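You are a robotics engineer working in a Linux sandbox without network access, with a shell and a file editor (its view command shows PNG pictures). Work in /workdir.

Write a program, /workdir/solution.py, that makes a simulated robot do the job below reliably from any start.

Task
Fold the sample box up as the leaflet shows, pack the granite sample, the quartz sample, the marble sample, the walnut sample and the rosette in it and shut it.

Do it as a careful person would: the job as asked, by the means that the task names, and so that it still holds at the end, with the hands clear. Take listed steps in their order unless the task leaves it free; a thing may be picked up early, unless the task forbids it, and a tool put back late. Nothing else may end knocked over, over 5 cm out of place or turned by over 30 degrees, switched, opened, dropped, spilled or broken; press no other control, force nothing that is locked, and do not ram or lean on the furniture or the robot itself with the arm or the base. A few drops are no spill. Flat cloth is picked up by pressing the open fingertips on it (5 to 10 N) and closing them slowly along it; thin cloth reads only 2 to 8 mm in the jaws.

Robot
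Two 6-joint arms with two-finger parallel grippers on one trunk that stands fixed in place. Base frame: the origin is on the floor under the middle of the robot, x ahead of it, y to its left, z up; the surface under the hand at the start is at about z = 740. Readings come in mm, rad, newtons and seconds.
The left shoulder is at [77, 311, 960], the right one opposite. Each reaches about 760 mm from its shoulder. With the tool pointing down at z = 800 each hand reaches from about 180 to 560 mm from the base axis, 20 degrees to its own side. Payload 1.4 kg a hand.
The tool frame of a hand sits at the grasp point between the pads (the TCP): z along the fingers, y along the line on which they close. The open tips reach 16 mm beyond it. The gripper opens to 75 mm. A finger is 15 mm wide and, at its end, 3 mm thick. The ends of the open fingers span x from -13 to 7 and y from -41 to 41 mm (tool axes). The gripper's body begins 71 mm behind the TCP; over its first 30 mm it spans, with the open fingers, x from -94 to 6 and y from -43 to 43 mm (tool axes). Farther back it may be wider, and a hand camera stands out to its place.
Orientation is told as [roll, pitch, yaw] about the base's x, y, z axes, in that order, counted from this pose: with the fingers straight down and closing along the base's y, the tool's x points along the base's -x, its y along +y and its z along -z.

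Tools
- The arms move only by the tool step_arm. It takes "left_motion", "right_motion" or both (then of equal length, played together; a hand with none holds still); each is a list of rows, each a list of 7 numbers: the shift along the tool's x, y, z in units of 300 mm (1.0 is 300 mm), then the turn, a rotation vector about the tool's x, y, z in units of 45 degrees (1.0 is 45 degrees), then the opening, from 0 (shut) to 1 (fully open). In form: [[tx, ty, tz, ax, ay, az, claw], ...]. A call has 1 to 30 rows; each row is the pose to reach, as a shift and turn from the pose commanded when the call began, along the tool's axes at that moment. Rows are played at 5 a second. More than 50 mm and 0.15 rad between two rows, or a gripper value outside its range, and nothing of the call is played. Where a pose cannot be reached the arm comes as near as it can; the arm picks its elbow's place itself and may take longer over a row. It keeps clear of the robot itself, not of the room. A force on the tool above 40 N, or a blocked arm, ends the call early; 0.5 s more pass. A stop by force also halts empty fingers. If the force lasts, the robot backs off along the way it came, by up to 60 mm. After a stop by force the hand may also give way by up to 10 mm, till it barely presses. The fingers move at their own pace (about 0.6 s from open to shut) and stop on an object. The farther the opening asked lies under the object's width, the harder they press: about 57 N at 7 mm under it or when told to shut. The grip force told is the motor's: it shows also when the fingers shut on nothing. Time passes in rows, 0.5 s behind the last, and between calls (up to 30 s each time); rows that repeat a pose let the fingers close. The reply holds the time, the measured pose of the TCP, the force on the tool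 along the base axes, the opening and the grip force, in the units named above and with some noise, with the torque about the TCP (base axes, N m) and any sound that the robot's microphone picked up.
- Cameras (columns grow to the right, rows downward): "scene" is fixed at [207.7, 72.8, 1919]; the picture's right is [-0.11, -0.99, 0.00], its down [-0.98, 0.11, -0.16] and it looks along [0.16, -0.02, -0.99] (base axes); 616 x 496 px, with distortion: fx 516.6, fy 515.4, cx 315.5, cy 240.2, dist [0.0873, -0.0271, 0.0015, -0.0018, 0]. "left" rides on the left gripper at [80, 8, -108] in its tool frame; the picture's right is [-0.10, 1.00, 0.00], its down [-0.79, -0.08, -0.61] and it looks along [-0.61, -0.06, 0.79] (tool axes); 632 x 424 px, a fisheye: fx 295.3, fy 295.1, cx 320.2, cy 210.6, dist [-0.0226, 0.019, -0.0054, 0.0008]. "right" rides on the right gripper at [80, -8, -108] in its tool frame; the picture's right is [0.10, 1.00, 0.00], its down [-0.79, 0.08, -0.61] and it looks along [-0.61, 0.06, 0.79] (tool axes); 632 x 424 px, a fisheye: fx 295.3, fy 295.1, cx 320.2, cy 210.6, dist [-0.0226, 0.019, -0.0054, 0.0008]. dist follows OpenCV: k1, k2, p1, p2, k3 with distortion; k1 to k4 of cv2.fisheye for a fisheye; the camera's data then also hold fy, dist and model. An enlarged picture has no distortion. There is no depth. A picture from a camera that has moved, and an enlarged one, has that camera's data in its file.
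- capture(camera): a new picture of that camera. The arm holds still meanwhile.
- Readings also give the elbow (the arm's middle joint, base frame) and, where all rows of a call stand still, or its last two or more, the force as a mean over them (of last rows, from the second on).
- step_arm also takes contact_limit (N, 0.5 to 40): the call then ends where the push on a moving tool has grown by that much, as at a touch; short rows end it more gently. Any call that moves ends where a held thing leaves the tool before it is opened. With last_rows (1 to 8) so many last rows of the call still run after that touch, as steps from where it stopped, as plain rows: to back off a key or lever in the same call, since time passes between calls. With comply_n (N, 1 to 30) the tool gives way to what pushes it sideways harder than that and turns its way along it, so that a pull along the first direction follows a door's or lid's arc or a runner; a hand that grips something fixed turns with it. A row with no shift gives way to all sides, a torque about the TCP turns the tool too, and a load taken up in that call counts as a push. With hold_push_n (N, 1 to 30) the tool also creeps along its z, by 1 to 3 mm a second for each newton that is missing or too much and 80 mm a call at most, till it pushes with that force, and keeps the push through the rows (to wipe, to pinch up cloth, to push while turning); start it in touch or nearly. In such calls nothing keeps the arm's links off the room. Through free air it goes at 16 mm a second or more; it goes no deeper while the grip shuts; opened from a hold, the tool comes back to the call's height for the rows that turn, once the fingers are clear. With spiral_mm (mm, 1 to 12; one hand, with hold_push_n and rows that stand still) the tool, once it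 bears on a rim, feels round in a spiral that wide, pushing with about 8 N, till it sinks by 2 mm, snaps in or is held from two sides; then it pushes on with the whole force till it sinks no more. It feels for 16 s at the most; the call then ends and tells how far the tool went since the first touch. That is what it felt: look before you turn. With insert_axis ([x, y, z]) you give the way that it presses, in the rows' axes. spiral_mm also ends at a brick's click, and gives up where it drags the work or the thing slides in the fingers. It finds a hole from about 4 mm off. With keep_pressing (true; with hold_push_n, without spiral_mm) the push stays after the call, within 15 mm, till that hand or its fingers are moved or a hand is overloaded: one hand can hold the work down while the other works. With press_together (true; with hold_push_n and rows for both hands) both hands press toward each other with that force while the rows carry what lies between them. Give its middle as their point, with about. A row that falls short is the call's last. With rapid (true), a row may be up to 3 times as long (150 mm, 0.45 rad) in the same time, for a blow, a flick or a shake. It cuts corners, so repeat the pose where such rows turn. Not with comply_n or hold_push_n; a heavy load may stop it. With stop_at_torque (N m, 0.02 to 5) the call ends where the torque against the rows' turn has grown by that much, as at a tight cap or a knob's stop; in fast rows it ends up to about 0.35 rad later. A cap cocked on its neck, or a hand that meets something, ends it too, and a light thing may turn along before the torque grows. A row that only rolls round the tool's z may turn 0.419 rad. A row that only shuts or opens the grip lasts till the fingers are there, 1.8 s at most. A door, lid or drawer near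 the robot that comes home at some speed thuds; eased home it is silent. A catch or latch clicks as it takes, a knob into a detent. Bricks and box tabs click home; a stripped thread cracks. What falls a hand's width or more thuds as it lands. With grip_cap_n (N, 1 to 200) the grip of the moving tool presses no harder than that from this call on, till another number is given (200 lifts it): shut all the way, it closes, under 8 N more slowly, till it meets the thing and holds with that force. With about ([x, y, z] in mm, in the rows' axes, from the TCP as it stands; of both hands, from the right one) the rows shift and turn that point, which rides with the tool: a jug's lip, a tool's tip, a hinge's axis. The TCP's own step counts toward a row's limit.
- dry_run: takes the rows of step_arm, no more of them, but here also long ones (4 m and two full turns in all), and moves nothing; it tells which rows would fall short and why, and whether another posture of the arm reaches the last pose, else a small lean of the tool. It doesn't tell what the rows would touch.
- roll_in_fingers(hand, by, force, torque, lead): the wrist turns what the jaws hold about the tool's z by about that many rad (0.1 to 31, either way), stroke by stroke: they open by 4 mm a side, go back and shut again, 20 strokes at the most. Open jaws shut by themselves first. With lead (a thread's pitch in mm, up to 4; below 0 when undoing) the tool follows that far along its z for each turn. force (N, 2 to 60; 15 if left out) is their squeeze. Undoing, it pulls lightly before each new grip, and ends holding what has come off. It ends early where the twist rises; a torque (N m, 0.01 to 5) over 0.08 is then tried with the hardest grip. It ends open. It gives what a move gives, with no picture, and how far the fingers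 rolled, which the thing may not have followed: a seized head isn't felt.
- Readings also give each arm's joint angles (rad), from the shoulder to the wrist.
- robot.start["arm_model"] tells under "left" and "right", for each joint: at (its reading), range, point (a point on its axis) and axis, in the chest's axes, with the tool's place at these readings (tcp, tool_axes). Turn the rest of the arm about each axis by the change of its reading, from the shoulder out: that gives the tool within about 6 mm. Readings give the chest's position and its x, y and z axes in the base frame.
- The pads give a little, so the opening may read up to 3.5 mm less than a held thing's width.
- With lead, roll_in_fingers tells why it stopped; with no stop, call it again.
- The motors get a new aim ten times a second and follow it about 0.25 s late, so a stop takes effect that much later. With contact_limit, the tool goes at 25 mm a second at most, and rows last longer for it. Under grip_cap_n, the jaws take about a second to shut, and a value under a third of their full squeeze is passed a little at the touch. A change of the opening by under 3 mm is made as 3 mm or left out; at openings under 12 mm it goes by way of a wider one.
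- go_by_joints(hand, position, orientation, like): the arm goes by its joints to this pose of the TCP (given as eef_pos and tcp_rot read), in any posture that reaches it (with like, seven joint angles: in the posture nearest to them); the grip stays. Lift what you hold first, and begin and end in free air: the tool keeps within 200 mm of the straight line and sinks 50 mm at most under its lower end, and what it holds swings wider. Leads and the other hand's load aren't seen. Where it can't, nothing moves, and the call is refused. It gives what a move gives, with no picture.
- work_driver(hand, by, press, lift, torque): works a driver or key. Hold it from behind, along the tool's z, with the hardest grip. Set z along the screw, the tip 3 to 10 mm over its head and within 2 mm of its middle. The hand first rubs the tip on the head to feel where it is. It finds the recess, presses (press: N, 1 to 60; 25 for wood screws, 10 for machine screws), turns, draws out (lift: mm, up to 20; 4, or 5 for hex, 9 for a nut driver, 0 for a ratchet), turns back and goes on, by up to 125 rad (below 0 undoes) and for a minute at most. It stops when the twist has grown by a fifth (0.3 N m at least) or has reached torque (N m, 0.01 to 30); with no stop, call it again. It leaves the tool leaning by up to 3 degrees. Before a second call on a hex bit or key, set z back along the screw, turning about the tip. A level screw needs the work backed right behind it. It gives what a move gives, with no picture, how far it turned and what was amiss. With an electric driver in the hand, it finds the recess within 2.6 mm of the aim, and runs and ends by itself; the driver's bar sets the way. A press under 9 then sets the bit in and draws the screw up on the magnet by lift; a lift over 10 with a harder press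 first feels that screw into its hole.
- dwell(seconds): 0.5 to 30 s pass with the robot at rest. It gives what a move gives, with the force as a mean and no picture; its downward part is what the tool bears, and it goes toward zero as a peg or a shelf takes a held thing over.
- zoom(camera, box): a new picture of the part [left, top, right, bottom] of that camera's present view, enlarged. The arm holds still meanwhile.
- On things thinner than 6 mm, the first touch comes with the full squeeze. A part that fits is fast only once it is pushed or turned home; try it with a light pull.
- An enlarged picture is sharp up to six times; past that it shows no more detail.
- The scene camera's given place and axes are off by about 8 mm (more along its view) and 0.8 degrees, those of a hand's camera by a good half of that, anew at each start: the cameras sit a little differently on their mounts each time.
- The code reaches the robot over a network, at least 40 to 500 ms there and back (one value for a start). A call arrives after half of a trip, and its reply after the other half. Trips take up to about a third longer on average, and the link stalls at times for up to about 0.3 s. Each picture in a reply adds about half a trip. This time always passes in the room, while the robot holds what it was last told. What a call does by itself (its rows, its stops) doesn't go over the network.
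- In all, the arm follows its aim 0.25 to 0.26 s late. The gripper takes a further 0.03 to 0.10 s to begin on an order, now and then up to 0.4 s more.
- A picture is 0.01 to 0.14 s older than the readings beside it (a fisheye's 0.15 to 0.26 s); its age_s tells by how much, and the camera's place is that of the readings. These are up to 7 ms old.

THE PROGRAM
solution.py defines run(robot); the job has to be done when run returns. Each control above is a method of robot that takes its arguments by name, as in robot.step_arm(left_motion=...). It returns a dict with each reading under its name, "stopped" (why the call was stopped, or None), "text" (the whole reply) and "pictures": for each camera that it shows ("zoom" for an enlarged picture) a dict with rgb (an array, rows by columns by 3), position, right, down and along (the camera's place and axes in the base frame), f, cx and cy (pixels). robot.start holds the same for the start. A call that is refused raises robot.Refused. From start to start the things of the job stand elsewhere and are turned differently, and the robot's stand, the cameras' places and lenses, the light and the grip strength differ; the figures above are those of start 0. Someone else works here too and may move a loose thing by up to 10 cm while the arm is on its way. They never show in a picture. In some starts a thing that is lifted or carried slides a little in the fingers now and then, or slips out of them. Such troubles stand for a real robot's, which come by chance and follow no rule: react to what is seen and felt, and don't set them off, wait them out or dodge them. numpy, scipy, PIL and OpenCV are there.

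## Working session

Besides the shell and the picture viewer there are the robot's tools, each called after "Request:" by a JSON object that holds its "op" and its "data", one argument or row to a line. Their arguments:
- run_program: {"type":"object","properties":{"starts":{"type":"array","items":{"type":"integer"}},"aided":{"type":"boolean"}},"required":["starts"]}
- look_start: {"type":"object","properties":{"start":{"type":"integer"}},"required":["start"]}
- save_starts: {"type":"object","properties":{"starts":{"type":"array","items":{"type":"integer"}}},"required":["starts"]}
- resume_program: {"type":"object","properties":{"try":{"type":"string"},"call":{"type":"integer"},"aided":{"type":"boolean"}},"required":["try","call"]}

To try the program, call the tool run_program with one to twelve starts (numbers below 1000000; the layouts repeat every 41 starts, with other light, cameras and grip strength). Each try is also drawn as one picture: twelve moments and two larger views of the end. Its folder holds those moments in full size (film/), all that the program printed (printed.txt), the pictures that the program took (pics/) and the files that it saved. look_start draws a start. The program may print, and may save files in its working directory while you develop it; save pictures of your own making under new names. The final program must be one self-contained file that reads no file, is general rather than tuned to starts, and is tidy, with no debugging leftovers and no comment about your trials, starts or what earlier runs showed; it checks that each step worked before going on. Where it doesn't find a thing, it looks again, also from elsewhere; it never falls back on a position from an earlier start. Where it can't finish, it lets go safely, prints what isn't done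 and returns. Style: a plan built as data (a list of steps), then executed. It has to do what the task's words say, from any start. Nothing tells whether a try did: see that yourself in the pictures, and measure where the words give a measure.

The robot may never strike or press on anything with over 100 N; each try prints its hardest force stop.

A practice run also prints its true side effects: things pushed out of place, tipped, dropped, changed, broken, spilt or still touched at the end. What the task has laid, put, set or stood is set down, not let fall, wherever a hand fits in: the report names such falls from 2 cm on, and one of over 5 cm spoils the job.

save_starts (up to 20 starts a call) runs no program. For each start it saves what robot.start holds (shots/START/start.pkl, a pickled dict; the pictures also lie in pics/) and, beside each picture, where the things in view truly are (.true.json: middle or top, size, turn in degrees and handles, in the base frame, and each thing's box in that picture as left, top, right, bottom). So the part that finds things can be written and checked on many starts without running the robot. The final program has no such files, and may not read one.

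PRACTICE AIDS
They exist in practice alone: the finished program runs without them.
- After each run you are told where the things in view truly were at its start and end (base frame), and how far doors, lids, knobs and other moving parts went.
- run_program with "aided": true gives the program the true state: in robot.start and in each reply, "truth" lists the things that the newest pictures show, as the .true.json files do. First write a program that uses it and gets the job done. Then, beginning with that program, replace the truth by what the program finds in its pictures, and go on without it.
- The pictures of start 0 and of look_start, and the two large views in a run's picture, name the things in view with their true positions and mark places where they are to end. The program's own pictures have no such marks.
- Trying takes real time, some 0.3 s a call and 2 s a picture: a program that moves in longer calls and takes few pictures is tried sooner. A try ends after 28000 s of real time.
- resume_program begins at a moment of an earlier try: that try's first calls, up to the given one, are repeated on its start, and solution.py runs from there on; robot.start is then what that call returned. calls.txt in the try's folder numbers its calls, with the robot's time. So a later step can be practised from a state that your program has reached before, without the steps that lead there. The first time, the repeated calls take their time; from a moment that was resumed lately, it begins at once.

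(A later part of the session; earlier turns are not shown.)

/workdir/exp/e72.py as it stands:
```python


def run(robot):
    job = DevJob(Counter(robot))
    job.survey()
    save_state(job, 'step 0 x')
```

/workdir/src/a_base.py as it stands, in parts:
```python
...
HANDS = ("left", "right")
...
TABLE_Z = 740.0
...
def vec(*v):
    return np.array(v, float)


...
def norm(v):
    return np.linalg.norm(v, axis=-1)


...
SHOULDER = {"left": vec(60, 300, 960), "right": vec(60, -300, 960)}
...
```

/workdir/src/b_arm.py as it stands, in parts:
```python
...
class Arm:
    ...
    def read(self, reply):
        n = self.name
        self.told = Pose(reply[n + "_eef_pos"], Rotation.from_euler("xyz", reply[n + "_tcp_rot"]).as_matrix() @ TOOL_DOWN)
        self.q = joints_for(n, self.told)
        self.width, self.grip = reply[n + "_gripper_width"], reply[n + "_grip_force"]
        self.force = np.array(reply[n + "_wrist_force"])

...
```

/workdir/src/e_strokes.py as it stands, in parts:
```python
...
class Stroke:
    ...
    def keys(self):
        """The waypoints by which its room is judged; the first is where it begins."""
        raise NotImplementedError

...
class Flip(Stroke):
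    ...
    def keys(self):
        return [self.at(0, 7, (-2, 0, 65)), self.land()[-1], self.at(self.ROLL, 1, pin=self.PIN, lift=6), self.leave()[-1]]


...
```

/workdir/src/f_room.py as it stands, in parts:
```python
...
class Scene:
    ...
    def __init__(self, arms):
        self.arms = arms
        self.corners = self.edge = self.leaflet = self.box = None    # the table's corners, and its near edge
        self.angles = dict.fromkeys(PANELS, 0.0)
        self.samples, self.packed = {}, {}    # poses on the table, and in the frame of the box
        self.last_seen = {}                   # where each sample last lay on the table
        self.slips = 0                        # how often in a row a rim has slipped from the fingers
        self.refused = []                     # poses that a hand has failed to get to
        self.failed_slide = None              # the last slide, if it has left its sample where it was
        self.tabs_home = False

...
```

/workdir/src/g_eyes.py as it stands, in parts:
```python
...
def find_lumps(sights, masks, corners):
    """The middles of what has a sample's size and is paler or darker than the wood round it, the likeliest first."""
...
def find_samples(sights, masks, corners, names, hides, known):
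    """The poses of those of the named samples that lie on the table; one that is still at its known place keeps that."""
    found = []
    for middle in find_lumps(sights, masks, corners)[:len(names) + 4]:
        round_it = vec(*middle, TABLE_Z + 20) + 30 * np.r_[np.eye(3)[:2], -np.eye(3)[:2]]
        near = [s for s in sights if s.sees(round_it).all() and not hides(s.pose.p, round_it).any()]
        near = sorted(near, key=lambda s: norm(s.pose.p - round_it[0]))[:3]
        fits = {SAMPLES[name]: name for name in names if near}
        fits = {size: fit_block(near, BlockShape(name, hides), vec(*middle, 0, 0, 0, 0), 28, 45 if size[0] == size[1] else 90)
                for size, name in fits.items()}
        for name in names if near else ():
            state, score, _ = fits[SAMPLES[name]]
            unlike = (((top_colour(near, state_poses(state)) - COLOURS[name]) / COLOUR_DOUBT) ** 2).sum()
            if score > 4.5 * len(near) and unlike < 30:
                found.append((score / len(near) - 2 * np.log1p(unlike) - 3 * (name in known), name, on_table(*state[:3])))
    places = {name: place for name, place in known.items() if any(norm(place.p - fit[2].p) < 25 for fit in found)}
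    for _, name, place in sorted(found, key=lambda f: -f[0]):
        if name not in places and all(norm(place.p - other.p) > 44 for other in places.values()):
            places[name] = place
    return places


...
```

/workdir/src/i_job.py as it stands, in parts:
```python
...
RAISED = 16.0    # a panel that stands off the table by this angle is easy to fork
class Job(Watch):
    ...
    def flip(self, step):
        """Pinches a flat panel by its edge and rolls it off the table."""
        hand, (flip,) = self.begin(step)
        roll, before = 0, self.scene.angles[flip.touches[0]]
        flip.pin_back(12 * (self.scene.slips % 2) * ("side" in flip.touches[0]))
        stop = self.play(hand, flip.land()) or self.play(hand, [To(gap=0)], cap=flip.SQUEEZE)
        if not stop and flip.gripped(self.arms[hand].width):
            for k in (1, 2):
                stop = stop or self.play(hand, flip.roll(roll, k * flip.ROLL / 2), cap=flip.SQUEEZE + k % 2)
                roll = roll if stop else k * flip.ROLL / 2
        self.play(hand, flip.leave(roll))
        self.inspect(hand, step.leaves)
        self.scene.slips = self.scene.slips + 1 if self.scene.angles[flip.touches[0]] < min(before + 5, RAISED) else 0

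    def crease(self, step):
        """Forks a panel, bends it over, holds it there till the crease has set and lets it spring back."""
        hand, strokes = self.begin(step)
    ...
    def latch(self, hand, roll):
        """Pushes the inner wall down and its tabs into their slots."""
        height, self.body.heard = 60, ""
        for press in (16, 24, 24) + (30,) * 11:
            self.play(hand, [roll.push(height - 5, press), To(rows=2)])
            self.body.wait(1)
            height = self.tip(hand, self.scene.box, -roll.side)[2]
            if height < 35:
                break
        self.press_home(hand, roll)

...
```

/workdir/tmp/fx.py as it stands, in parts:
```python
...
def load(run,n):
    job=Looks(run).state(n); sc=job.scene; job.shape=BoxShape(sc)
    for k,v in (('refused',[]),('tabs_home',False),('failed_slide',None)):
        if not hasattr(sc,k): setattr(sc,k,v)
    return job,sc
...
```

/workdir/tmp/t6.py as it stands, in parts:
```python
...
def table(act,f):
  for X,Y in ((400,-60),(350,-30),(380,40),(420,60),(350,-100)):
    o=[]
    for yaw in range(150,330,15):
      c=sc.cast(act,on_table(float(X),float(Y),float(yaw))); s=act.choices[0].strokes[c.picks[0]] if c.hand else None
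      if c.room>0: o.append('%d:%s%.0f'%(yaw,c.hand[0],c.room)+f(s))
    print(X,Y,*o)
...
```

```bash
cd /workdir && python3 - <<'E'
import re
p='src/i_job.py'; s=open(p).read()
old='''        roll, before = 0, self.scene.angles[flip.touches[0]]
'''
new='''        roll, before, start = 0, self.scene.angles[flip.touches[0]], self.scene.box @ flip.keys()[0].pose
'''
assert old in s; s=s.replace(old,new)
old='''< min(before + 5, RAISED) else 0
'''
new='''< min(before + 5, RAISED) else 0
        if self.scene.slips > 1:
            self.scene.refused.append(start)
'''
assert old in s; s=s.replace(old,new)
s=s.replace('"""Pinches a flat panel by its edge and rolls it off the table."""','"""Pinches a flat panel by its edge and rolls it off the table; a grip that keeps slipping gives way to another."""')
old='(16, 24, 24) + (30,) * 11'
assert old in s; s=s.replace(old,'(16, 20, 23, 26, 28) + (30,) * 10')
open(p,'w').write(s)
p='src/f_room.py'; s=open(p).read()
s=s.replace("# poses that a hand has failed to get to","# poses that a hand has failed to get to or to work from")
open(p,'w').write(s)
p='src/g_eyes.py'; s=open(p).read()
old='''    found = []
    for middle in find_lumps(sights, masks, corners)[:len(names) + 4]:
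'''
new='''    found, lumps = [], find_lumps(sights, masks, corners)
    lumps = [middle for middle in lumps if min(norm(vec(*middle, TABLE_Z) - SHOULDER[hand]) for hand in HANDS) < 815]
    for middle in lumps[:len(names) + 4]:
'''
assert old in s; s=s.replace(old,new)
s=s.replace('"""The poses of those of the named samples that lie on the table; one that','"""The poses of those of the named samples that lie on the table within reach; one that')
open(p,'w').write(s)
E
./fin.sh; sed -n 143,185p src/f_room.py; grep -n "def survey" -A32 src/h_watch.py; cat tmp/q5.py; grep -n "def pin_back" -B3 -A8 src/e_strokes.py
python3 - <<'E'
import json,glob,numpy as np
d=[]
for f in glob.glob('/workdir/shots/*/pics/*scene*.true.json')+glob.glob('/workdir/shots/*/*scene*.true.json'):
    t=json.load(open(f))
    t=t if isinstance(t,list) else t.get('things',t)
    for x in (t if isinstance(t,list) else t.values()):
        if isinstance(x,dict) and ('sample' in x.get('name','') and 'box' not in x.get('name','') or 'rosette' in x.get('name','')):
            p=np.array(x.get('middle') or x.get('top'),float); p[2]=740
            d.append((min(np.linalg.norm(p-(77,s*311,960)) for s in (1,-1)),np.linalg.norm(p-(77,311,960))))
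d=np.array(d); print(len(d), d.max(0) if len(d) else None)
E
```

```text
                     choice.strokes[i].firmness(hand, poses, pushes, self.slips)]
            if on_box:
                rooms += [np.where(poses.p[..., 2] < TABLE_Z + 30, poses.p[..., 0] - self.edge - choice.gaps[i] / 2, 99),
                          self.off_samples(poses.p) - choice.gaps[i] / 2 + 15]
            room[i, near] = np.minimum(np.min(rooms, (0, 2)), min(choice.clear[i], ROOMY)) - 12 * self.refusals(poses[:, 0])
        return room

    def refusals(self, poses):
        return sum((norm(poses.p - pose.p) < 30) & ((poses.R * pose.R).sum((-1, -2)) > 2.9) for pose in self.refused)

    def promise(self, act, boxes):
        """The best score that the act's main stroke has with the box at each of these poses."""
        main = act.choices[0]
        return np.max([np.where(r > TIGHT, r - main.cost[:, None], -50) for r in (self.room(main, h, boxes) for h in HANDS)], (0, 1))

    def cast(self, act, box, on_box=True):
        best, main = Cast(), act.choices[0]
        for hand in HANDS:
            other, room = OTHER[hand], self.room(main, hand, box[None], on_box)[:, 0]
            order = [i for i in np.argsort(main.cost - room)[:8] if room[i] > 0]
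            helping = []
            for choice in act.choices[1:] if order else ():
                own = self.room(choice, other, box[None])[:, 0]
                able = np.flatnonzero(own >= min(own.max(), 0.1))
                helping.append((able, own[able], choice.cost[able], self.swept(choice, other, box, able)))
            for i in order:
                body, picks, least, cost = self.swept(main, hand, box, i), [i], room[i], main.cost[i]
                for (able, own, costs, others), keys in zip(helping, main.first.beside) if least - cost > best.score else ():
                    own = np.minimum(np.minimum(own, max(least, 15)), apart(others[:, :, None], body[keys]).min((1, 2, 3)) - 4)
                    j = np.argmax(np.where(own > TIGHT, own - costs / 2, own - 50))
                    picks, least, cost = picks + [able[j]], min(least, own[j]), cost + costs[j] / 2
                score = least - cost - 30 * (least < TIGHT)
                if score > best.score and len(picks) == len(act.choices):
                    best = Cast(score, least, hand, picks)
        return best

    def sample_room(self, name, points):
        """How far a sample at these points would lie from everything else."""
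        card = self.box @ card_points(self.angles)
        card = norm(points[..., None, :2] - card[card[:, 2] < TABLE_Z + 60, :2]).min(-1) - 15
        rooms = self.off_samples(points, (name,)), self.off_furniture(points + 20 * UP), card, -outside(points[..., :2], *self.corners)
        return np.min(rooms, 0) - SAMPLE_RADIUS

118:    def survey(self):
119-        """Finds the blank, the leaflet, the table and the samples, and calibrates the arms on the blank."""
120-        scene = self.scene
121-        for views in OVERVIEWS * 2:
122-            sights = self.tour(views, OPEN)
123-            scene.box, shots = find_blank(sights)
124-            if not shots:
125-                continue
126-            scene.leaflet = find_leaflet(sights, [s.clear_of(self.shape.hides) for s in sights])
127-            close = [sight for hand in HANDS for sight in self.tour(self.calibration_views(hand))]
128-            fits = [(sight.arm.name, sight.q, *fit_blank(sight, scene.box)) for sight in close]
129-            good = [fit[:4] for fit in fits if fit[4] > 60]
130-            scene.box, misses = calibrate(self.arms, shots + good, scene.box)
131-            if len(good) > 0.7 * len(close) and np.percentile(misses, 80) < 8:
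132-                break
133-        else:
134-            raise Trouble("the flat box is not to be made out")
135-        for sight in sights + close:
136-            sight.place()
137-        scene.box = on_table(*scene.box.p[:2], scene.box.yaw())
138-        scene.leaflet = find_leaflet(sights, [s.clear_of(self.shape.hides) for s in sights])
139-        scene.corners = map_table(sights + close, [s.clear_of(self.shape.hides, scene.behind_leaflet) for s in sights + close])
140-        scene.edge = scene.corners[0][0]
141-        self.hunt(sights + close)
142-
143-    def calibration_views(self, hand):
144-        """Views of the blank from postures that differ as much as they can."""
145-        self.park(OTHER[hand])
146-        tools = self.viewpoints(hand, self.scene.box @ vec(0, 40, 0), 230, 420)
147-        weight = self.view_from(hand, tools, SLIM)[0].sum(1)
148-        tools = tools[weight > 0.7 * np.percentile(weight, 90)]
149-        q, picks = joints_for(hand, tools), [0]
150-        spaced = q / (q.std(0) + 8)
exec(open('/workdir/tmp/q3.py').read().split("if __name__=='__main__':\n    job=make(6")[0])
job=make(6,(305.6,-116.1,-68.3)); sc=job.scene; P=pics('118_start211')
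for cs2,names in (((983,986,990,993),SAMPLES),((983,986,990,993,996,999,1003,1006),SAMPLES),((1030,1033,1037,1040),list(SAMPLES)[1:]),((1045,1050),list(SAMPLES)[1:]),((976,),SAMPLES),((1012,),SAMPLES)):
    S=[sight(job,P[c]) for c in cs2]
    F=find_samples(S,[s.clear_of(job.shape.hides,sc.behind_leaflet) for s in S],sc.corners,list(names),job.shape.hides,{})
    print({n:state_of(p)[:3] for n,p in F.items()})
class S0: pass
for name in SAMPLES:
  S=[]
  for k in range(4):
    t=time.time(); h,pose=job.next_view([name],S); s=S0(); s.arm=job.arms[h]; s.pose=pose@s.arm.mount; S.append(s)
    print(name[:3],h,pose.p.round(),'%.2f'%job.shown(h,s.pose[None],sc.last_seen[name].p[None])[0,0],'%.1fs'%(time.time()-t),end=' | ')
  print()
65-        inward = self.side * (unit(reach) * unit(poses.R[..., :2, 1])).sum(-1)
66-        return np.minimum(495 - norm(reach), np.interp(slips, (0, 3), (17, 4)) + 60 * np.maximum(0.6 - inward, 0))
67-
68:    def pin_back(self, by):
69-        """With the pin farther from the crease, the squeeze helps to lift the panel."""
70-        self.pin[0] -= by
71-        self.span += by
72-
73-    def at(self, roll, wider=0.0, shift=(0, 0, 0), pin=0.0, lift=0.0, **how):
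74-        gap = self.span + wider
75-        inner, outer = vec(6 * np.sign(self.tilt), -self.side * (gap / 2 + 3), 16), vec(0, self.side * gap / 2, 16)
76-        pose = tool(self.pin + shift, across(3 - roll, self.side, self.tilt), inner)
Traceback (most recent call last):
  File "<stdin>", line 8, in <module>
IndexError: too many indices for array: array is 0-dimensional, but 1 were indexed
```

```bash
cd /workdir && (timeout 60 python3 tmp/q5.py 2>&1 | head -6) ; ls shots | head -50 | tr '\n' ' '; f=$(find shots -name '*scene*.true.json' | head -1); echo $f; head -c 700 $f
```

```text
{'granite sample': array([695. ,  82.7, -13.7]), 'walnut sample': array([401.1, 149.7,   4. ]), 'rosette': array([517. , 102.9,  25.4]), 'marble sample': array([335. ,  64.7,  17.5])}
{'walnut sample': array([400.1, 151.9,   5. ]), 'marble sample': array([332.6,  62.9,  20.9]), 'granite sample': array([695.8,  83.6, -11.7]), 'rosette': array([520.7, 104.9,  26.7])}
{'walnut sample': array([401.1, 150.1,   3.6]), 'rosette': array([516.5, 102.4,  25.3]), 'marble sample': array([333.2,  63.7,  20.2])}
{'quartz sample': array([637.9, -40. ,   6.3]), 'marble sample': array([308.3, 138. ,  19.5]), 'rosette': array([449.2, 247.7,  26.7])}
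{'granite sample': array([694.5,  79.1, -11.9])}
{'granite sample': array([582.1, 179. , -10.9])}
0 1 10 11 12 13 14 15 16 17 18 19 2 20 21 22 23 24 25 26 27 28 29 3 30 31 32 33 34 35 36 37 38 39 4 40 5 6 7 8 9 shots/3/pics/000_scene.true.json
{"time_s": 0.0, "things": [{"name": "sample box", "centre": [317.0, -68.0, 741.0], "size": [193.0, 163.0, 3.0], "yaw": 171.0, "tilt": 0, "foot_top_z": [740.0, 743.0], "box": [232, 247, 342, 313]}, {"name": "granite sample", "centre": [216.0, 153.0, 750.0], "size": [50.0, 50.0, 20.0], "yaw": -175.0, "tilt": 0, "foot_top_z": [740.0, 760.0], "box": [200, 209, 228, 233]}, {"name": "sample box inside", "top": [317.0, -70.0, 743.0], "size": [166.0, 126.0], "yaw": 171.0}, {"name": "quartz sample", "centre": [343.0, 202.0, 750.0], "size": [50.0, 50.0, 20.0], "yaw": -17.0, "tilt": 0, "foot_top_z": [740.0, 760.0], "box": [254, 192, 277, 210]}, {"name": "marble sample", "centre": [447.0, 250.0, 750.0],
```

```bash
cd /workdir && python3 - <<'E'
import json,glob,numpy as np
d=[]
for f in glob.glob('/workdir/shots/*/pics/000_scene.true.json'):
    for x in json.load(open(f))['things']:
        if 'centre' in x and ('sample' in x['name'] and 'box' not in x['name'] or 'rosette' in x['name']):
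            p=np.array(x['centre'],float); p[2]=740
            d.append((min(np.linalg.norm(p-(77,s*311,960)) for s in (1,-1)),np.linalg.norm(p-(77,311,960))))
d=np.array(d); print(len(d), d.max(0))
E
cp solution.py old/final_121.py; rm -rf old/src_121; cp -r src old/src_121; python3 -m pyflakes solution.py 2>&1 | head; tail -5 solution.py
```

```text
205 [719.19190763 719.19190763]
python3.13: No module named pyflakes
        print("The box is folded, packed and shut.")


def run(robot):
    work(Job(robot))
```

```bash
cd /workdir && ls -ld --time-style=full-iso runs/11[4-9]* runs/120* | awk '{print $7, $9}' | cut -c1-8,19- | tr '\n' ';'; ls -l --time-style=full-iso old/final_118.py old/src_116/j_plan.py exp/e72.py tmp/q5.py | awk '{print $7,$9}'
```

```text
01:27:19 runs/114_start65;01:32:45 runs/114_start66;01:25:04 runs/114_start68;01:23:23 runs/114_start69;01:28:57 runs/114_start70;01:26:06 runs/114_start71;00:58:16 runs/114_start72;01:25:34 runs/114_start73;01:28:53 runs/114_start75;01:22:26 runs/114_start76;01:24:33 runs/114_start77;01:22:55 runs/114_start78;01:39:31 runs/115_start69;01:39:29 runs/115_start76;02:23:28 runs/116_start122;02:27:31 runs/116_start123;02:29:41 runs/116_start124;02:25:53 runs/116_start125;02:43:57 runs/116_start126;02:33:23 runs/116_start133;02:27:12 runs/116_start137;02:31:31 runs/116_start141;02:24:03 runs/116_start142;02:33:34 runs/116_start149;02:09:23 runs/116_start152;02:38:36 runs/116_start154;03:03:25 runs/117_start152;03:40:57 runs/118_start209;03:46:10 runs/118_start210;04:05:08 runs/118_start211;03:46:08 runs/118_start212;03:46:59 runs/118_start213;03:43:16 runs/118_start214;03:20:07 runs/118_start216;03:43:51 runs/118_start217;03:43:05 runs/118_start218;03:51:19 runs/118_start220;03:43:54 runs/118_start221;03:51:07 runs/118_start222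;04:17:38 runs/119_start216;04:20:53 runs/120_start211;04:19:03.468073010 exp/e72.py
03:06:33.729873065 old/final_118.py
01:47:38.292085333 old/src_116/j_plan.py
04:25:32.988232193 tmp/q5.py
```

Request:
{"op": "run_program", "data": {
  "starts": [1002,1003,1004,1005,1006,1007,1008,1009,1010,1011,1012,1013]
}}

```text
start 1002: the program ran to its end; ended at 1664 s after 655 calls; force stops 0; side effects: none; picture: runs/121_start1002/film.png
truly, at the start (base frame, mm): sample box middle [499.0, -53.0, 742.0], turned 179.0 degrees; granite sample middle [313.0, 83.0, 750.0], turned -51.0 degrees; sample box inside top [499.0, -55.0, 743.0], turned 179.0 degrees; quartz sample middle [679.0, 190.0, 750.0], turned 63.0 degrees; marble sample middle [462.0, 176.0, 750.0], turned 135.0 degrees; walnut sample middle [347.0, 201.0, 749.0], turned 5.0 degrees; rosette middle [499.0, 283.0, 750.0], turned -90.0 degrees; sample box right side middle [376.0, -50.0, 742.0], turned to -0.0 degrees (shut 90.0, open 0.0); sample box right back ear middle [374.0, -156.0, 742.0], turned to 0.0 degrees (shut 90.0, open 0.0); sample box right front ear middle [379.0, 58.0, 742.0], turned to -0.0 degrees (shut 90.0, open 0.0); sample box right lid wing middle [382.0, -262.0, 741.0], turned to 0.0 degrees (shut 90.0, open 0.0); sample box back wall middle [496.0, -160.0, 742.0], turned to -0.0 degrees (shut 90.0, open 0.0); sample box front wall middle [501.0, 54.0, 742.0], turned to -0.0 degrees (shut 90.0, open 0.0); sample box wall top middle [502.0, 83.0, 742.0], turned to 0.0 degrees (shut 90.0, open 0.0); sample box lid middle [493.0, -262.0, 741.0], turned to 0.0 degrees (shut 90.0, open 0.0); sample box inner wall middle [503.0, 112.0, 741.0], turned to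 0.0 degrees (shut 90.0, open 0.0)
truly, at the end (base frame, mm): sample box right side middle [287.0, -111.0, 767.0], turned to 89.5 degrees (shut 90.0, open 0.0); sample box right lid wing middle [295.0, -109.0, 770.0], turned to 96.6 degrees (shut 90.0, open 0.0)
truly, parts that move: sample box right side turns from 90 (shut) to 0 (open) degrees: -0 at the start, -0 to 122.7 on the way, 89.5 at the end; sample box right back ear turns from 90 (shut) to 0 (open) degrees: 0 at the start, 0 to 126.9 on the way, 89.5 at the end; sample box right front ear turns from 90 (shut) to 0 (open) degrees: -0 at the start, -0 to 109.7 on the way, 89.6 at the end; sample box right lid wing turns from 90 (shut) to 0 (open) degrees: 0 at the start, 0 to 163.8 on the way, 96.6 at the end; sample box back wall turns from 90 (shut) to 0 (open) degrees: -0 at the start, -0.6 to 90.9 on the way, 89 at the end; sample box front wall turns from 90 (shut) to 0 (open) degrees: -0 at the start, -0.2 to 96 on the way, 89.4 at the end; sample box wall top turns from 90 (shut) to 0 (open) degrees: 0 at the start, -0.5 to 91.8 on the way, 90.1 at the end; sample box lid turns from 90 (shut) to 0 (open) degrees: 0 at the start, -3 to 93.5 on the way, 93.5 at the end
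77 s: fold the right side up
116 s: fold the right side up
136 s: fold the right side up
162 s: fold the left side up
208 s: fold the left side up
228 s: fold the left side up
256 s: crease the right side well
280 s: crease the inner wall
321 s: crease the inner wall
342 s: crease the inner wall
362 s: crease the inner wall
389 s: crease the right lid wing
410 s: crease the right lid wing
431 s: crease the right lid wing
460 s: crease the right lid wing well
480 s: crease the right lid wing well
500 s: crease the left lid wing
542 s: crease the left lid wing
564 s: crease the left lid wing
587 s: crease the left lid wing well
608 s: crease the lid flap
628 s: crease the lid flap
649 s: crease the lid flap
677 s: fold the right front ear in
776 s: fold the left front ear in
853 s: fold the right back ear in
902 s: fold the left back ear in
994 s: lift the back wall
1062 s: fold the back wall up
1097 s: fold the front wall up
1168 s: roll the inner wall in
1374 s: pack the granite sample
1434 s: pack the quartz sample
1443 s: pack the quartz sample
1464 s: pack the marble sample
1485 s: pack the walnut sample
1498 s: pack the walnut sample
1521 s: pack the rosette
1542 s: shut the lid
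The box is folded, packed and shut.

start 1003: the program ran to its end; ended at 2326 s after 844 calls; force stops 0; side effects: none; picture: runs/121_start1003/film.png
truly, at the start (base frame, mm): sample box middle [347.0, -330.0, 741.0], turned 153.0 degrees; granite sample middle [423.0, 189.0, 750.0], turned -116.0 degrees; sample box inside top [346.0, -332.0, 743.0], turned 153.0 degrees; quartz sample middle [366.0, -33.0, 750.0], turned -141.0 degrees; marble sample middle [363.0, 86.0, 750.0], turned 58.0 degrees; walnut sample middle [243.0, 105.0, 749.0], turned 69.0 degrees; rosette middle [211.0, -1.0, 750.0], turned -175.0 degrees; sample box right front ear middle [287.0, -179.0, 741.0], turned to -0.0 degrees (shut 90.0, open 0.0); sample box front wall middle [396.0, -235.0, 741.0], turned to -0.0 degrees (shut 90.0, open 0.0); sample box wall top middle [409.0, -209.0, 741.0], turned to -0.0 degrees (shut 90.0, open 0.0); sample box right side middle [238.0, -274.0, 741.0], turned to 0.0 degrees (shut 90.0, open 0.0); sample box inner wall middle [422.0, -184.0, 741.0], turned to -0.0 degrees (shut 90.0, open 0.0); sample box left front ear middle [504.0, -290.0, 741.0], turned to -0.0 degrees (shut 90.0, open 0.0); sample box right back ear middle [189.0, -369.0, 741.0], turned to 0.0 degrees (shut 90.0, open 0.0); sample box back wall middle [298.0, -425.0, 741.0], turned to -0.0 degrees (shut 90.0, open 0.0); sample box left side middle [455.0, -386.0, 741.0], turned to 0.0 degrees (shut 90.0, open 0.0)
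truly, at the end (base frame, mm): sample box middle [362.0, -106.0, 741.0], turned -130.0 degrees; sample box inside top [363.0, -107.0, 743.0], turned -130.0 degrees; sample box right side middle [300.0, -180.0, 767.0], turned to 89.5 degrees (shut 90.0, open 0.0); sample box right back ear middle [379.0, -208.0, 767.0], turned to 89.7 degrees (shut 90.0, open 0.0); sample box right lid wing middle [306.0, -177.0, 769.0], turned to 93.6 degrees (shut 90.0, open 0.0); sample box back wall middle [425.0, -158.0, 767.0], turned to 90.2 degrees (shut 90.0, open 0.0); sample box lid middle [366.0, -109.0, 789.0], turned to 92.2 degrees (shut 90.0, open 0.0)
truly, parts that move: sample box right front ear turns from 90 (shut) to 0 (open) degrees: -0 at the start, -0 to 109.5 on the way, 89.6 at the end; sample box front wall turns from 90 (shut) to 0 (open) degrees: -0 at the start, -0.2 to 91.6 on the way, 89.4 at the end; sample box wall top turns from 90 (shut) to 0 (open) degrees: -0 at the start, -0.7 to 88 on the way, 87.9 at the end; sample box right side turns from 90 (shut) to 0 (open) degrees: 0 at the start, 0 to 123 on the way, 89.5 at the end; sample box inner wall turns from 90 (shut) to 0 (open) degrees: -0 at the start, -0 to 123.5 on the way, 91.3 at the end; sample box left front ear turns from 90 (shut) to 0 (open) degrees: -0 at the start, -0 to 109.8 on the way, 89.6 at the end; sample box right back ear turns from 90 (shut) to 0 (open) degrees: 0 at the start, 0 to 127 on the way, 89.7 at the end; sample box back wall turns from 90 (shut) to 0 (open) degrees: -0 at the start, -0.2 to 92.5 on the way, 90.2 at the end
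230 s: fold the left side up
272 s: fold the left side up
297 s: fold the left side up
323 s: fold the left side up
348 s: fold the left side up
376 s: fold the right side up
405 s: fold the right side up
431 s: fold the right side up
456 s: fold the right side up
504 s: crease the inner wall
528 s: crease the inner wall
553 s: crease the inner wall
577 s: crease the inner wall
608 s: crease the left lid wing
656 s: crease the left lid wing
682 s: crease the left lid wing
715 s: crease the left lid wing well
741 s: crease the right lid wing
767 s: crease the right lid wing
788 s: crease the right lid wing
822 s: crease the right lid wing well
847 s: crease the lid flap
872 s: crease the lid flap
897 s: crease the lid flap
924 s: fold the left front ear in
1006 s: fold the right front ear in
1081 s: fold the left back ear in
1129 s: fold the right back ear in
1209 s: lift the back wall
1283 s: fold the back wall up
1361 s: fold the front wall up
1438 s: roll the inner wall in
1561 s: roll the inner wall in
1787 s: pack the granite sample
1848 s: pack the granite sample
1850 s: pack the granite sample
1869 s: pack the granite sample
1931 s: pack the quartz sample
1992 s: pack the marble sample
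2054 s: pack the walnut sample
2085 s: pack the rosette
2132 s: pack the rosette
2160 s: shut the lid
The box is folded, packed and shut.

start 1004: the program ran to its end; ended at 2050 s after 815 calls; force stops 1, the hardest at 40 N; side effects: none; picture: runs/121_start1004/film.png
truly, at the start (base frame, mm): sample box middle [286.0, -107.0, 741.0], turned 172.0 degrees; granite sample middle [475.0, 129.0, 750.0], turned -13.0 degrees; sample box inside top [286.0, -109.0, 743.0], turned 172.0 degrees; quartz sample middle [295.0, 166.0, 750.0], turned -98.0 degrees; marble sample middle [356.0, 245.0, 750.0], turned -117.0 degrees; walnut sample middle [204.0, 168.0, 749.0], turned 145.0 degrees; rosette middle [237.0, 291.0, 750.0], turned -150.0 degrees; sample box front wall middle [301.0, -1.0, 741.0], turned to -0.0 degrees (shut 90.0, open 0.0); sample box wall top middle [305.0, 27.0, 741.0], turned to -0.0 degrees (shut 90.0, open 0.0); sample box inner wall middle [309.0, 56.0, 741.0], turned to -0.0 degrees (shut 90.0, open 0.0); sample box right front ear middle [180.0, 16.0, 741.0], turned to -0.0 degrees (shut 90.0, open 0.0); sample box right side middle [165.0, -91.0, 741.0], turned to 0.0 degrees (shut 90.0, open 0.0); sample box left front ear middle [422.0, -17.0, 741.0], turned to -0.0 degrees (shut 90.0, open 0.0); sample box left side middle [407.0, -124.0, 741.0], turned to 0.0 degrees (shut 90.0, open 0.0); sample box back wall middle [272.0, -214.0, 741.0], turned to -0.0 degrees (shut 90.0, open 0.0); sample box right back ear middle [151.0, -197.0, 741.0], turned to 0.0 degrees (shut 90.0, open 0.0)
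truly, at the end (base frame, mm): sample box inside top [357.0, -50.0, 743.0], turned -148.0 degrees; sample box right lid wing middle [280.0, -102.0, 769.0], turned to 89.6 degrees (shut 90.0, open 0.0); sample box right side middle [274.0, -100.0, 767.0], turned to 89.7 degrees (shut 90.0, open 0.0); sample box back wall middle [400.0, -118.0, 767.0], turned to 87.7 degrees (shut 90.0, open 0.0)
truly, parts that move: sample box front wall turns from 90 (shut) to 0 (open) degrees: -0 at the start, -0.2 to 96.5 on the way, 89.7 at the end; sample box wall top turns from 90 (shut) to 0 (open) degrees: -0 at the start, -0.4 to 80.8 on the way, 75.2 at the end; sample box inner wall turns from 90 (shut) to 0 (open) degrees: -0 at the start, -0 to 122.5 on the way, 103.8 at the end; sample box right front ear turns from 90 (shut) to 0 (open) degrees: -0 at the start, -0 to 109.6 on the way, 89.6 at the end; sample box right side turns from 90 (shut) to 0 (open) degrees: 0 at the start, 0 to 121.9 on the way, 89.7 at the end; sample box left front ear turns from 90 (shut) to 0 (open) degrees: -0 at the start, -0 to 110.4 on the way, 89.6 at the end; sample box left side turns from 90 (shut) to 0 (open) degrees: 0 at the start, 0 to 123.4 on the way, 89.7 at the end; sample box back wall turns from 90 (shut) to 0 (open) degrees: -0 at the start, -0.4 to 91.5 on the way, 87.7 at the end
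84 s: fold the left side up
125 s: fold the left side up
146 s: fold the left side up
167 s: fold the left side up
196 s: fold the right side up
239 s: fold the right side up
261 s: fold the right side up
284 s: crease the inner wall
305 s: crease the inner wall
326 s: crease the inner wall
354 s: crease the left lid wing
395 s: crease the left lid wing
421 s: crease the left lid wing
450 s: crease the left lid wing well
473 s: crease the right lid wing
495 s: crease the right lid wing
517 s: crease the right lid wing
555 s: crease the right lid wing well
582 s: crease the lid flap
603 s: crease the lid flap
625 s: crease the lid flap
654 s: fold the left front ear in
736 s: fold the right front ear in
819 s: fold the left back ear in
867 s: fold the right back ear in
948 s: lift the back wall
1007 s: fold the back wall up
1046 s: fold the back wall up
1087 s: fold the front wall up
1161 s: roll the inner wall in
1418 s: roll the inner wall in
1675 s: lift the back wall
1763 s: pack the granite sample
1794 s: pack the quartz sample
1819 s: pack the marble sample
1844 s: pack the walnut sample
1854 s: pack the walnut sample
1880 s: pack the rosette
1891 s: pack the rosette
1915 s: shut the lid
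The box is folded, packed and shut.

start 1005: the program ran to its end; ended at 1637 s after 637 calls; force stops 0; side effects: none; picture: runs/121_start1005/film.png
truly, at the start (base frame, mm): sample box middle [507.0, -126.0, 741.0], turned 174.0 degrees; granite sample middle [416.0, 259.0, 750.0], turned -62.0 degrees; sample box inside top [506.0, -128.0, 743.0], turned 174.0 degrees; quartz sample middle [549.0, 312.0, 750.0], turned 38.0 degrees; marble sample middle [624.0, 165.0, 750.0], turned -69.0 degrees; walnut sample middle [313.0, 197.0, 749.0], turned -38.0 degrees; rosette middle [413.0, 140.0, 750.0], turned 50.0 degrees; sample box right front ear middle [396.0, -7.0, 741.0], turned to -0.0 degrees (shut 90.0, open 0.0); sample box right side middle [385.0, -114.0, 741.0], turned to 0.0 degrees (shut 90.0, open 0.0); sample box right back ear middle [374.0, -220.0, 741.0], turned to 0.0 degrees (shut 90.0, open 0.0); sample box front wall middle [517.0, -19.0, 741.0], turned to -0.0 degrees (shut 90.0, open 0.0); sample box wall top middle [520.0, 9.0, 741.0], turned to -0.0 degrees (shut 90.0, open 0.0); sample box inner wall middle [523.0, 38.0, 741.0], turned to -0.0 degrees (shut 90.0, open 0.0); sample box back wall middle [496.0, -233.0, 741.0], turned to -0.0 degrees (shut 90.0, open 0.0); sample box right lid wing middle [374.0, -326.0, 741.0], turned to 0.0 degrees (shut 90.0, open 0.0); sample box lid middle [486.0, -334.0, 741.0], turned to 0.0 degrees (shut 90.0, open 0.0)
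truly, at the end (base frame, mm): sample box inside top [361.0, -60.0, 743.0], turned -138.0 degrees; sample box right side middle [288.0, -123.0, 767.0], turned to 89.6 degrees (shut 90.0, open 0.0); sample box back wall middle [415.0, -119.0, 767.0], turned to 88.6 degrees (shut 90.0, open 0.0)
truly, parts that move: sample box right front ear turns from 90 (shut) to 0 (open) degrees: -0 at the start, -0 to 110.8 on the way, 89.6 at the end; sample box right side turns from 90 (shut) to 0 (open) degrees: 0 at the start, 0 to 122.5 on the way, 89.6 at the end; sample box right back ear turns from 90 (shut) to 0 (open) degrees: 0 at the start, 0 to 126.7 on the way, 89.5 at the end; sample box front wall turns from 90 (shut) to 0 (open) degrees: -0 at the start, -0.1 to 96.8 on the way, 89.4 at the end; sample box wall top turns from 90 (shut) to 0 (open) degrees: -0 at the start, -0.5 to 90.2 on the way, 89.2 at the end; sample box inner wall turns from 90 (shut) to 0 (open) degrees: -0 at the start, -0 to 124.2 on the way, 90 at the end; sample box back wall turns from 90 (shut) to 0 (open) degrees: -0 at the start, -0.3 to 90.5 on the way, 88.6 at the end; sample box right lid wing turns from 90 (shut) to 0 (open) degrees: 0 at the start, 0 to 157.9 on the way, 91.7 at the end
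84 s: fold the right side up
120 s: fold the right side up
139 s: fold the right side up
163 s: fold the left side up
205 s: fold the left side up
224 s: fold the left side up
254 s: crease the inner wall
291 s: crease the inner wall
310 s: crease the inner wall
333 s: crease the right lid wing
351 s: crease the right lid wing
369 s: crease the right lid wing
404 s: crease the right lid wing
436 s: crease the right lid wing well
460 s: crease the left lid wing
498 s: crease the left lid wing
517 s: crease the left lid wing
546 s: crease the left lid wing well
567 s: crease the lid flap
585 s: crease the lid flap
603 s: crease the lid flap
626 s: fold the right front ear in
714 s: fold the left front ear in
804 s: fold the right back ear in
848 s: fold the left back ear in
946 s: lift the back wall
1034 s: fold the back wall up
1077 s: fold the back wall up
1118 s: fold the front wall up
1201 s: roll the inner wall in
1384 s: pack the granite sample
1451 s: pack the quartz sample
1475 s: pack the marble sample
1486 s: pack the marble sample
1510 s: pack the walnut sample
1534 s: pack the rosette
1554 s: shut the lid
The box is folded, packed and shut.

start 1006: the program ran to its end; ended at 2237 s after 799 calls; force stops 0; side effects: none; picture: runs/121_start1006/film.png
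truly, at the start (base frame, mm): sample box middle [447.0, -230.0, 741.0], turned 170.0 degrees; granite sample middle [326.0, -39.0, 750.0], turned -5.0 degrees; sample box inside top [447.0, -232.0, 743.0], turned 170.0 degrees; quartz sample middle [385.0, 37.0, 750.0], turned -175.0 degrees; marble sample middle [582.0, 33.0, 750.0], turned -68.0 degrees; walnut sample middle [504.0, 60.0, 749.0], turned -87.0 degrees; rosette middle [423.0, 146.0, 750.0], turned 35.0 degrees; sample box right side middle [327.0, -208.0, 741.0], turned to 0.0 degrees (shut 90.0, open 0.0); sample box right front ear middle [346.0, -102.0, 741.0], turned to -0.0 degrees (shut 90.0, open 0.0); sample box right back ear middle [308.0, -313.0, 741.0], turned to 0.0 degrees (shut 90.0, open 0.0); sample box front wall middle [466.0, -124.0, 741.0], turned to -0.0 degrees (shut 90.0, open 0.0); sample box back wall middle [428.0, -336.0, 741.0], turned to -0.0 degrees (shut 90.0, open 0.0); sample box wall top middle [471.0, -96.0, 741.0], turned to -0.0 degrees (shut 90.0, open 0.0); sample box inner wall middle [477.0, -68.0, 741.0], turned to -0.0 degrees (shut 90.0, open 0.0); sample box left side middle [567.0, -252.0, 741.0], turned to 0.0 degrees (shut 90.0, open 0.0); sample box left front ear middle [586.0, -146.0, 741.0], turned to -0.0 degrees (shut 90.0, open 0.0)
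truly, at the end (base frame, mm): sample box inside top [387.0, -65.0, 743.0], turned -140.0 degrees; sample box right lid wing middle [319.0, -127.0, 771.0], turned to 89.5 degrees (shut 90.0, open 0.0); sample box right side middle [313.0, -126.0, 767.0], turned to 89.6 degrees (shut 90.0, open 0.0)
truly, parts that move: sample box right side turns from 90 (shut) to 0 (open) degrees: 0 at the start, 0 to 122.9 on the way, 89.6 at the end; sample box right front ear turns from 90 (shut) to 0 (open) degrees: -0 at the start, -0 to 109.9 on the way, 89.6 at the end; sample box right back ear turns from 90 (shut) to 0 (open) degrees: 0 at the start, 0 to 126.2 on the way, 89.4 at the end; sample box front wall turns from 90 (shut) to 0 (open) degrees: -0 at the start, -0.2 to 96.6 on the way, 89.5 at the end; sample box back wall turns from 90 (shut) to 0 (open) degrees: -0 at the start, -0.5 to 90.4 on the way, 87.6 at the end; sample box wall top turns from 90 (shut) to 0 (open) degrees: -0 at the start, -0.4 to 84.1 on the way, 84 at the end; sample box inner wall turns from 90 (shut) to 0 (open) degrees: -0 at the start, -0 to 123.1 on the way, 95.2 at the end; sample box left side turns from 90 (shut) to 0 (open) degrees: 0 at the start, 0 to 122.4 on the way, 89.6 at the end
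102 s: fold the right side up
147 s: fold the right side up
172 s: fold the right side up
198 s: fold the right side up
230 s: fold the left side up
278 s: fold the left side up
303 s: fold the left side up
328 s: fold the left side up
353 s: fold the left side up
380 s: crease the inner wall
426 s: crease the inner wall
451 s: crease the inner wall
477 s: crease the right lid wing
502 s: crease the right lid wing
526 s: crease the right lid wing
546 s: crease the right lid wing
573 s: crease the right lid wing well
596 s: crease the left lid wing
647 s: crease the left lid wing
678 s: crease the left lid wing
717 s: crease the left lid wing
741 s: crease the left lid wing
770 s: crease the left lid wing well
796 s: crease the left lid wing well
825 s: crease the lid flap
875 s: crease the lid flap
900 s: crease the lid flap
931 s: fold the right front ear in
979 s: fold the left front ear in
1065 s: fold the right back ear in
1146 s: fold the left back ear in
1198 s: lift the back wall
1281 s: fold the back wall up
1366 s: fold the front wall up
1447 s: roll the inner wall in
1726 s: pack the granite sample
1797 s: pack the quartz sample
1903 s: pack the marble sample
1999 s: pack the marble sample
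2015 s: pack the marble sample
2053 s: pack the walnut sample
2080 s: pack the rosette
2134 s: shut the lid
The box is folded, packed and shut.

start 1007: the program ran to its end; ended at 1666 s after 703 calls; force stops 2, the hardest at 40 N; side effects: none; picture: runs/121_start1007/film.png
truly, at the start (base frame, mm): sample box middle [466.0, -281.0, 741.0], turned 180.0 degrees; granite sample middle [635.0, 12.0, 750.0], turned 166.0 degrees; sample box inside top [466.0, -283.0, 743.0], turned 180.0 degrees; quartz sample middle [478.0, -5.0, 750.0], turned 57.0 degrees; marble sample middle [382.0, 30.0, 750.0], turned -166.0 degrees; walnut sample middle [277.0, 94.0, 749.0], turned 18.0 degrees; rosette middle [475.0, 207.0, 750.0], turned 159.0 degrees; sample box right front ear middle [344.0, -174.0, 741.0], turned to -0.0 degrees (shut 90.0, open 0.0); sample box right side middle [344.0, -281.0, 741.0], turned to 0.0 degrees (shut 90.0, open 0.0); sample box front wall middle [466.0, -174.0, 741.0], turned to -0.0 degrees (shut 90.0, open 0.0); sample box wall top middle [466.0, -145.0, 741.0], turned to -0.0 degrees (shut 90.0, open 0.0); sample box inner wall middle [466.0, -117.0, 741.0], turned to -0.0 degrees (shut 90.0, open 0.0); sample box right back ear middle [344.0, -388.0, 741.0], turned to 0.0 degrees (shut 90.0, open 0.0); sample box back wall middle [466.0, -388.0, 741.0], turned to -0.0 degrees (shut 90.0, open 0.0); sample box left front ear middle [588.0, -174.0, 741.0], turned to -0.0 degrees (shut 90.0, open 0.0); sample box left side middle [588.0, -281.0, 741.0], turned to 0.0 degrees (shut 90.0, open 0.0)
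truly, at the end (base frame, mm): sample box right lid wing middle [330.0, -152.0, 770.0], turned to 88.9 degrees (shut 90.0, open 0.0); sample box right side middle [323.0, -152.0, 767.0], turned to 89.6 degrees (shut 90.0, open 0.0); sample box back wall middle [451.0, -152.0, 767.0], turned to 87.6 degrees (shut 90.0, open 0.0); sample box lid middle [402.0, -95.0, 790.0], turned to 94.4 degrees (shut 90.0, open 0.0)
truly, parts that move: sample box right front ear turns from 90 (shut) to 0 (open) degrees: -0 at the start, -0 to 105.8 on the way, 89.6 at the end; sample box right side turns from 90 (shut) to 0 (open) degrees: 0 at the start, 0 to 121.7 on the way, 89.6 at the end; sample box front wall turns from 90 (shut) to 0 (open) degrees: -0 at the start, -0.3 to 91.9 on the way, 89.4 at the end; sample box wall top turns from 90 (shut) to 0 (open) degrees: -0 at the start, -1 to 90.3 on the way, 88.9 at the end; sample box inner wall turns from 90 (shut) to 0 (open) degrees: -0 at the start, -0 to 122.7 on the way, 90.3 at the end; sample box right back ear turns from 90 (shut) to 0 (open) degrees: 0 at the start, 0 to 127.3 on the way, 89.4 at the end; sample box back wall turns from 90 (shut) to 0 (open) degrees: -0 at the start, -0.5 to 91.6 on the way, 87.6 at the end; sample box left front ear turns from 90 (shut) to 0 (open) degrees: -0 at the start, -0 to 110 on the way, 89.6 at the end
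81 s: fold the right side up
119 s: fold the right side up
140 s: fold the right side up
161 s: fold the right side up
184 s: fold the left side up
223 s: fold the left side up
246 s: fold the left side up
269 s: fold the left side up
295 s: fold the left side up
316 s: fold the left side up
344 s: crease the inner wall
366 s: crease the inner wall
383 s: crease the inner wall
406 s: crease the right lid wing
427 s: crease the right lid wing
448 s: crease the right lid wing
473 s: crease the right lid wing well
497 s: crease the left lid wing
538 s: crease the left lid wing
560 s: crease the left lid wing
581 s: crease the left lid wing
607 s: crease the left lid wing well
632 s: crease the lid flap
654 s: crease the lid flap
674 s: crease the lid flap
702 s: fold the right front ear in
785 s: fold the left front ear in
864 s: fold the right back ear in
948 s: fold the left back ear in
1005 s: lift the back wall
1052 s: fold the back wall up
1093 s: fold the back wall up
1133 s: fold the front wall up
1199 s: roll the inner wall in
1362 s: pack the granite sample
1412 s: pack the granite sample
1436 s: pack the quartz sample
1446 s: pack the quartz sample
1471 s: pack the marble sample
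1497 s: pack the walnut sample
1534 s: pack the walnut sample
1560 s: pack the rosette
1582 s: shut the lid
The box is folded, packed and shut.

start 1008: the program ran to its end; ended at 1896 s after 734 calls; force stops 0; side effects: none; picture: runs/121_start1008/film.png
truly, at the start (base frame, mm): sample box middle [391.0, -143.0, 741.0], turned 163.0 degrees; granite sample middle [554.0, 65.0, 750.0], turned 174.0 degrees; sample box inside top [390.0, -145.0, 743.0], turned 163.0 degrees; quartz sample middle [483.0, 294.0, 750.0], turned 2.0 degrees; marble sample middle [459.0, 147.0, 750.0], turned 43.0 degrees; walnut sample middle [589.0, 206.0, 749.0], turned 81.0 degrees; rosette middle [260.0, 77.0, 750.0], turned 29.0 degrees; sample box right side middle [274.0, -108.0, 741.0], turned to 0.0 degrees (shut 90.0, open 0.0); sample box right front ear middle [305.0, -5.0, 741.0], turned to -0.0 degrees (shut 90.0, open 0.0); sample box right back ear middle [243.0, -210.0, 741.0], turned to 0.0 degrees (shut 90.0, open 0.0); sample box front wall middle [422.0, -40.0, 741.0], turned to -0.0 degrees (shut 90.0, open 0.0); sample box back wall middle [360.0, -246.0, 741.0], turned to -0.0 degrees (shut 90.0, open 0.0); sample box wall top middle [430.0, -13.0, 741.0], turned to -0.0 degrees (shut 90.0, open 0.0); sample box inner wall middle [439.0, 14.0, 741.0], turned to -0.0 degrees (shut 90.0, open 0.0); sample box left side middle [508.0, -179.0, 741.0], turned to 0.0 degrees (shut 90.0, open 0.0); sample box left front ear middle [539.0, -76.0, 741.0], turned to -0.0 degrees (shut 90.0, open 0.0)
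truly, at the end (base frame, mm): sample box right lid wing middle [323.0, -99.0, 772.0], turned to 90.6 degrees (shut 90.0, open 0.0); sample box right side middle [317.0, -100.0, 767.0], turned to 90.0 degrees (shut 90.0, open 0.0)
truly, parts that move: sample box right side turns from 90 (shut) to 0 (open) degrees: 0 at the start, 0 to 122.2 on the way, 90 at the end; sample box right front ear turns from 90 (shut) to 0 (open) degrees: -0 at the start, -0 to 109.3 on the way, 89.6 at the end; sample box right back ear turns from 90 (shut) to 0 (open) degrees: 0 at the start, 0 to 127 on the way, 89.5 at the end; sample box front wall turns from 90 (shut) to 0 (open) degrees: -0 at the start, -0.1 to 92.7 on the way, 89.4 at the end; sample box back wall turns from 90 (shut) to 0 (open) degrees: -0 at the start, -0.2 to 92.2 on the way, 87.5 at the end; sample box wall top turns from 90 (shut) to 0 (open) degrees: -0 at the start, -0.4 to 87.7 on the way, 87.6 at the end; sample box inner wall turns from 90 (shut) to 0 (open) degrees: -0 at the start, -0 to 123.9 on the way, 91.6 at the end; sample box left side turns from 90 (shut) to 0 (open) degrees: 0 at the start, 0 to 123.1 on the way, 89.5 at the end
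96 s: fold the right side up
136 s: fold the right side up
156 s: fold the right side up
187 s: fold the left side up
208 s: fold the left side up
226 s: fold the left side up
249 s: fold the left side up
267 s: fold the left side up
298 s: crease the inner wall
335 s: crease the inner wall
354 s: crease the inner wall
372 s: crease the inner wall
397 s: crease the right lid wing
416 s: crease the right lid wing
433 s: crease the right lid wing
464 s: crease the right lid wing well
486 s: crease the left lid wing
504 s: crease the left lid wing
523 s: crease the left lid wing
548 s: crease the left lid wing well
571 s: crease the lid flap
589 s: crease the lid flap
606 s: crease the lid flap
631 s: fold the right front ear in
727 s: fold the left front ear in
819 s: fold the right back ear in
914 s: fold the left back ear in
1008 s: lift the back wall
1096 s: lift the back wall
1138 s: fold the back wall up
1178 s: fold the back wall up
1220 s: fold the front wall up
1294 s: roll the inner wall in
1406 s: roll the inner wall in
1568 s: pack the granite sample
1614 s: pack the granite sample
1643 s: pack the quartz sample
1669 s: pack the marble sample
1694 s: pack the walnut sample
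1706 s: pack the walnut sample
1735 s: pack the rosette
1757 s: shut the lid
The box is folded, packed and shut.

start 1009: the program ran to its end; ended at 1994 s after 787 calls; force stops 0; side effects: none; picture: runs/121_start1009/film.png
truly, at the start (base frame, mm): sample box middle [511.0, -135.0, 741.0], turned 159.0 degrees; granite sample middle [610.0, 139.0, 750.0], turned -49.0 degrees; sample box inside top [510.0, -136.0, 743.0], turned 159.0 degrees; quartz sample middle [341.0, 273.0, 750.0], turned 99.0 degrees; marble sample middle [404.0, 142.0, 750.0], turned 3.0 degrees; walnut sample middle [508.0, 195.0, 749.0], turned -117.0 degrees; rosette middle [626.0, 302.0, 750.0], turned 175.0 degrees; sample box right side middle [397.0, -91.0, 741.0], turned to 0.0 degrees (shut 90.0, open 0.0); sample box right back ear middle [359.0, -191.0, 741.0], turned to 0.0 degrees (shut 90.0, open 0.0); sample box right front ear middle [436.0, 9.0, 741.0], turned to -0.0 degrees (shut 90.0, open 0.0); sample box right lid wing middle [331.0, -293.0, 741.0], turned to 0.0 degrees (shut 90.0, open 0.0); sample box back wall middle [473.0, -235.0, 741.0], turned to -0.0 degrees (shut 90.0, open 0.0); sample box inner wall middle [570.0, 19.0, 741.0], turned to -0.0 degrees (shut 90.0, open 0.0); sample box front wall middle [549.0, -35.0, 741.0], turned to -0.0 degrees (shut 90.0, open 0.0); sample box wall top middle [560.0, -8.0, 741.0], turned to -0.0 degrees (shut 90.0, open 0.0); sample box lid middle [436.0, -330.0, 741.0], turned to 0.0 degrees (shut 90.0, open 0.0)
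truly, at the end (base frame, mm): sample box right side middle [288.0, -105.0, 767.0], turned to 89.5 degrees (shut 90.0, open 0.0); sample box right lid wing middle [294.0, -104.0, 772.0], turned to 91.9 degrees (shut 90.0, open 0.0)
truly, parts that move: sample box right side turns from 90 (shut) to 0 (open) degrees: 0 at the start, 0 to 123.7 on the way, 89.5 at the end; sample box right back ear turns from 90 (shut) to 0 (open) degrees: 0 at the start, -0.2 to 127 on the way, 89.4 at the end; sample box right front ear turns from 90 (shut) to 0 (open) degrees: -0 at the start, -0.2 to 110 on the way, 89.6 at the end; sample box right lid wing turns from 90 (shut) to 0 (open) degrees: 0 at the start, 0 to 157.7 on the way, 91.9 at the end; sample box back wall turns from 90 (shut) to 0 (open) degrees: -0 at the start, -0.6 to 92.3 on the way, 87.6 at the end; sample box inner wall turns from 90 (shut) to 0 (open) degrees: -0 at the start, -0 to 123.1 on the way, 88.5 at the end; sample box front wall turns from 90 (shut) to 0 (open) degrees: -0 at the start, -0.1 to 91.5 on the way, 89.4 at the end; sample box wall top turns from 90 (shut) to 0 (open) degrees: -0 at the start, -0.4 to 92.8 on the way, 90.7 at the end
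84 s: fold the right side up
123 s: fold the right side up
146 s: fold the right side up
163 s: fold the right side up
186 s: fold the left side up
235 s: fold the left side up
257 s: fold the left side up
279 s: fold the left side up
303 s: fold the left side up
325 s: fold the left side up
349 s: fold the left side up
371 s: fold the left side up
404 s: fold the left side up
429 s: fold the left side up
453 s: crease the right side well
480 s: crease the inner wall
523 s: crease the inner wall
544 s: crease the inner wall
565 s: crease the inner wall
594 s: crease the right lid wing
615 s: crease the right lid wing
637 s: crease the right lid wing
661 s: crease the right lid wing well
682 s: crease the left lid wing
729 s: crease the left lid wing
754 s: crease the left lid wing
778 s: crease the left lid wing well
801 s: crease the lid flap
824 s: crease the lid flap
845 s: crease the lid flap
862 s: crease the lid flap
885 s: fold the right front ear in
977 s: fold the left front ear in
1072 s: fold the right back ear in
1118 s: fold the left back ear in
1209 s: lift the back wall
1301 s: fold the back wall up
1344 s: fold the back wall up
1386 s: fold the front wall up
1469 s: roll the inner wall in
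1678 s: pack the granite sample
1728 s: pack the granite sample
1753 s: pack the quartz sample
1767 s: pack the quartz sample
1790 s: pack the marble sample
1793 s: pack the marble sample
1809 s: pack the marble sample
1838 s: pack the walnut sample
1865 s: pack the rosette
1877 s: pack the rosette
1901 s: shut the lid
The box is folded, packed and shut.

start 1010: the program ran to its end; ended at 2077 s after 835 calls; force stops 2, the hardest at 40 N; side effects: none; picture: runs/121_start1010/film.png
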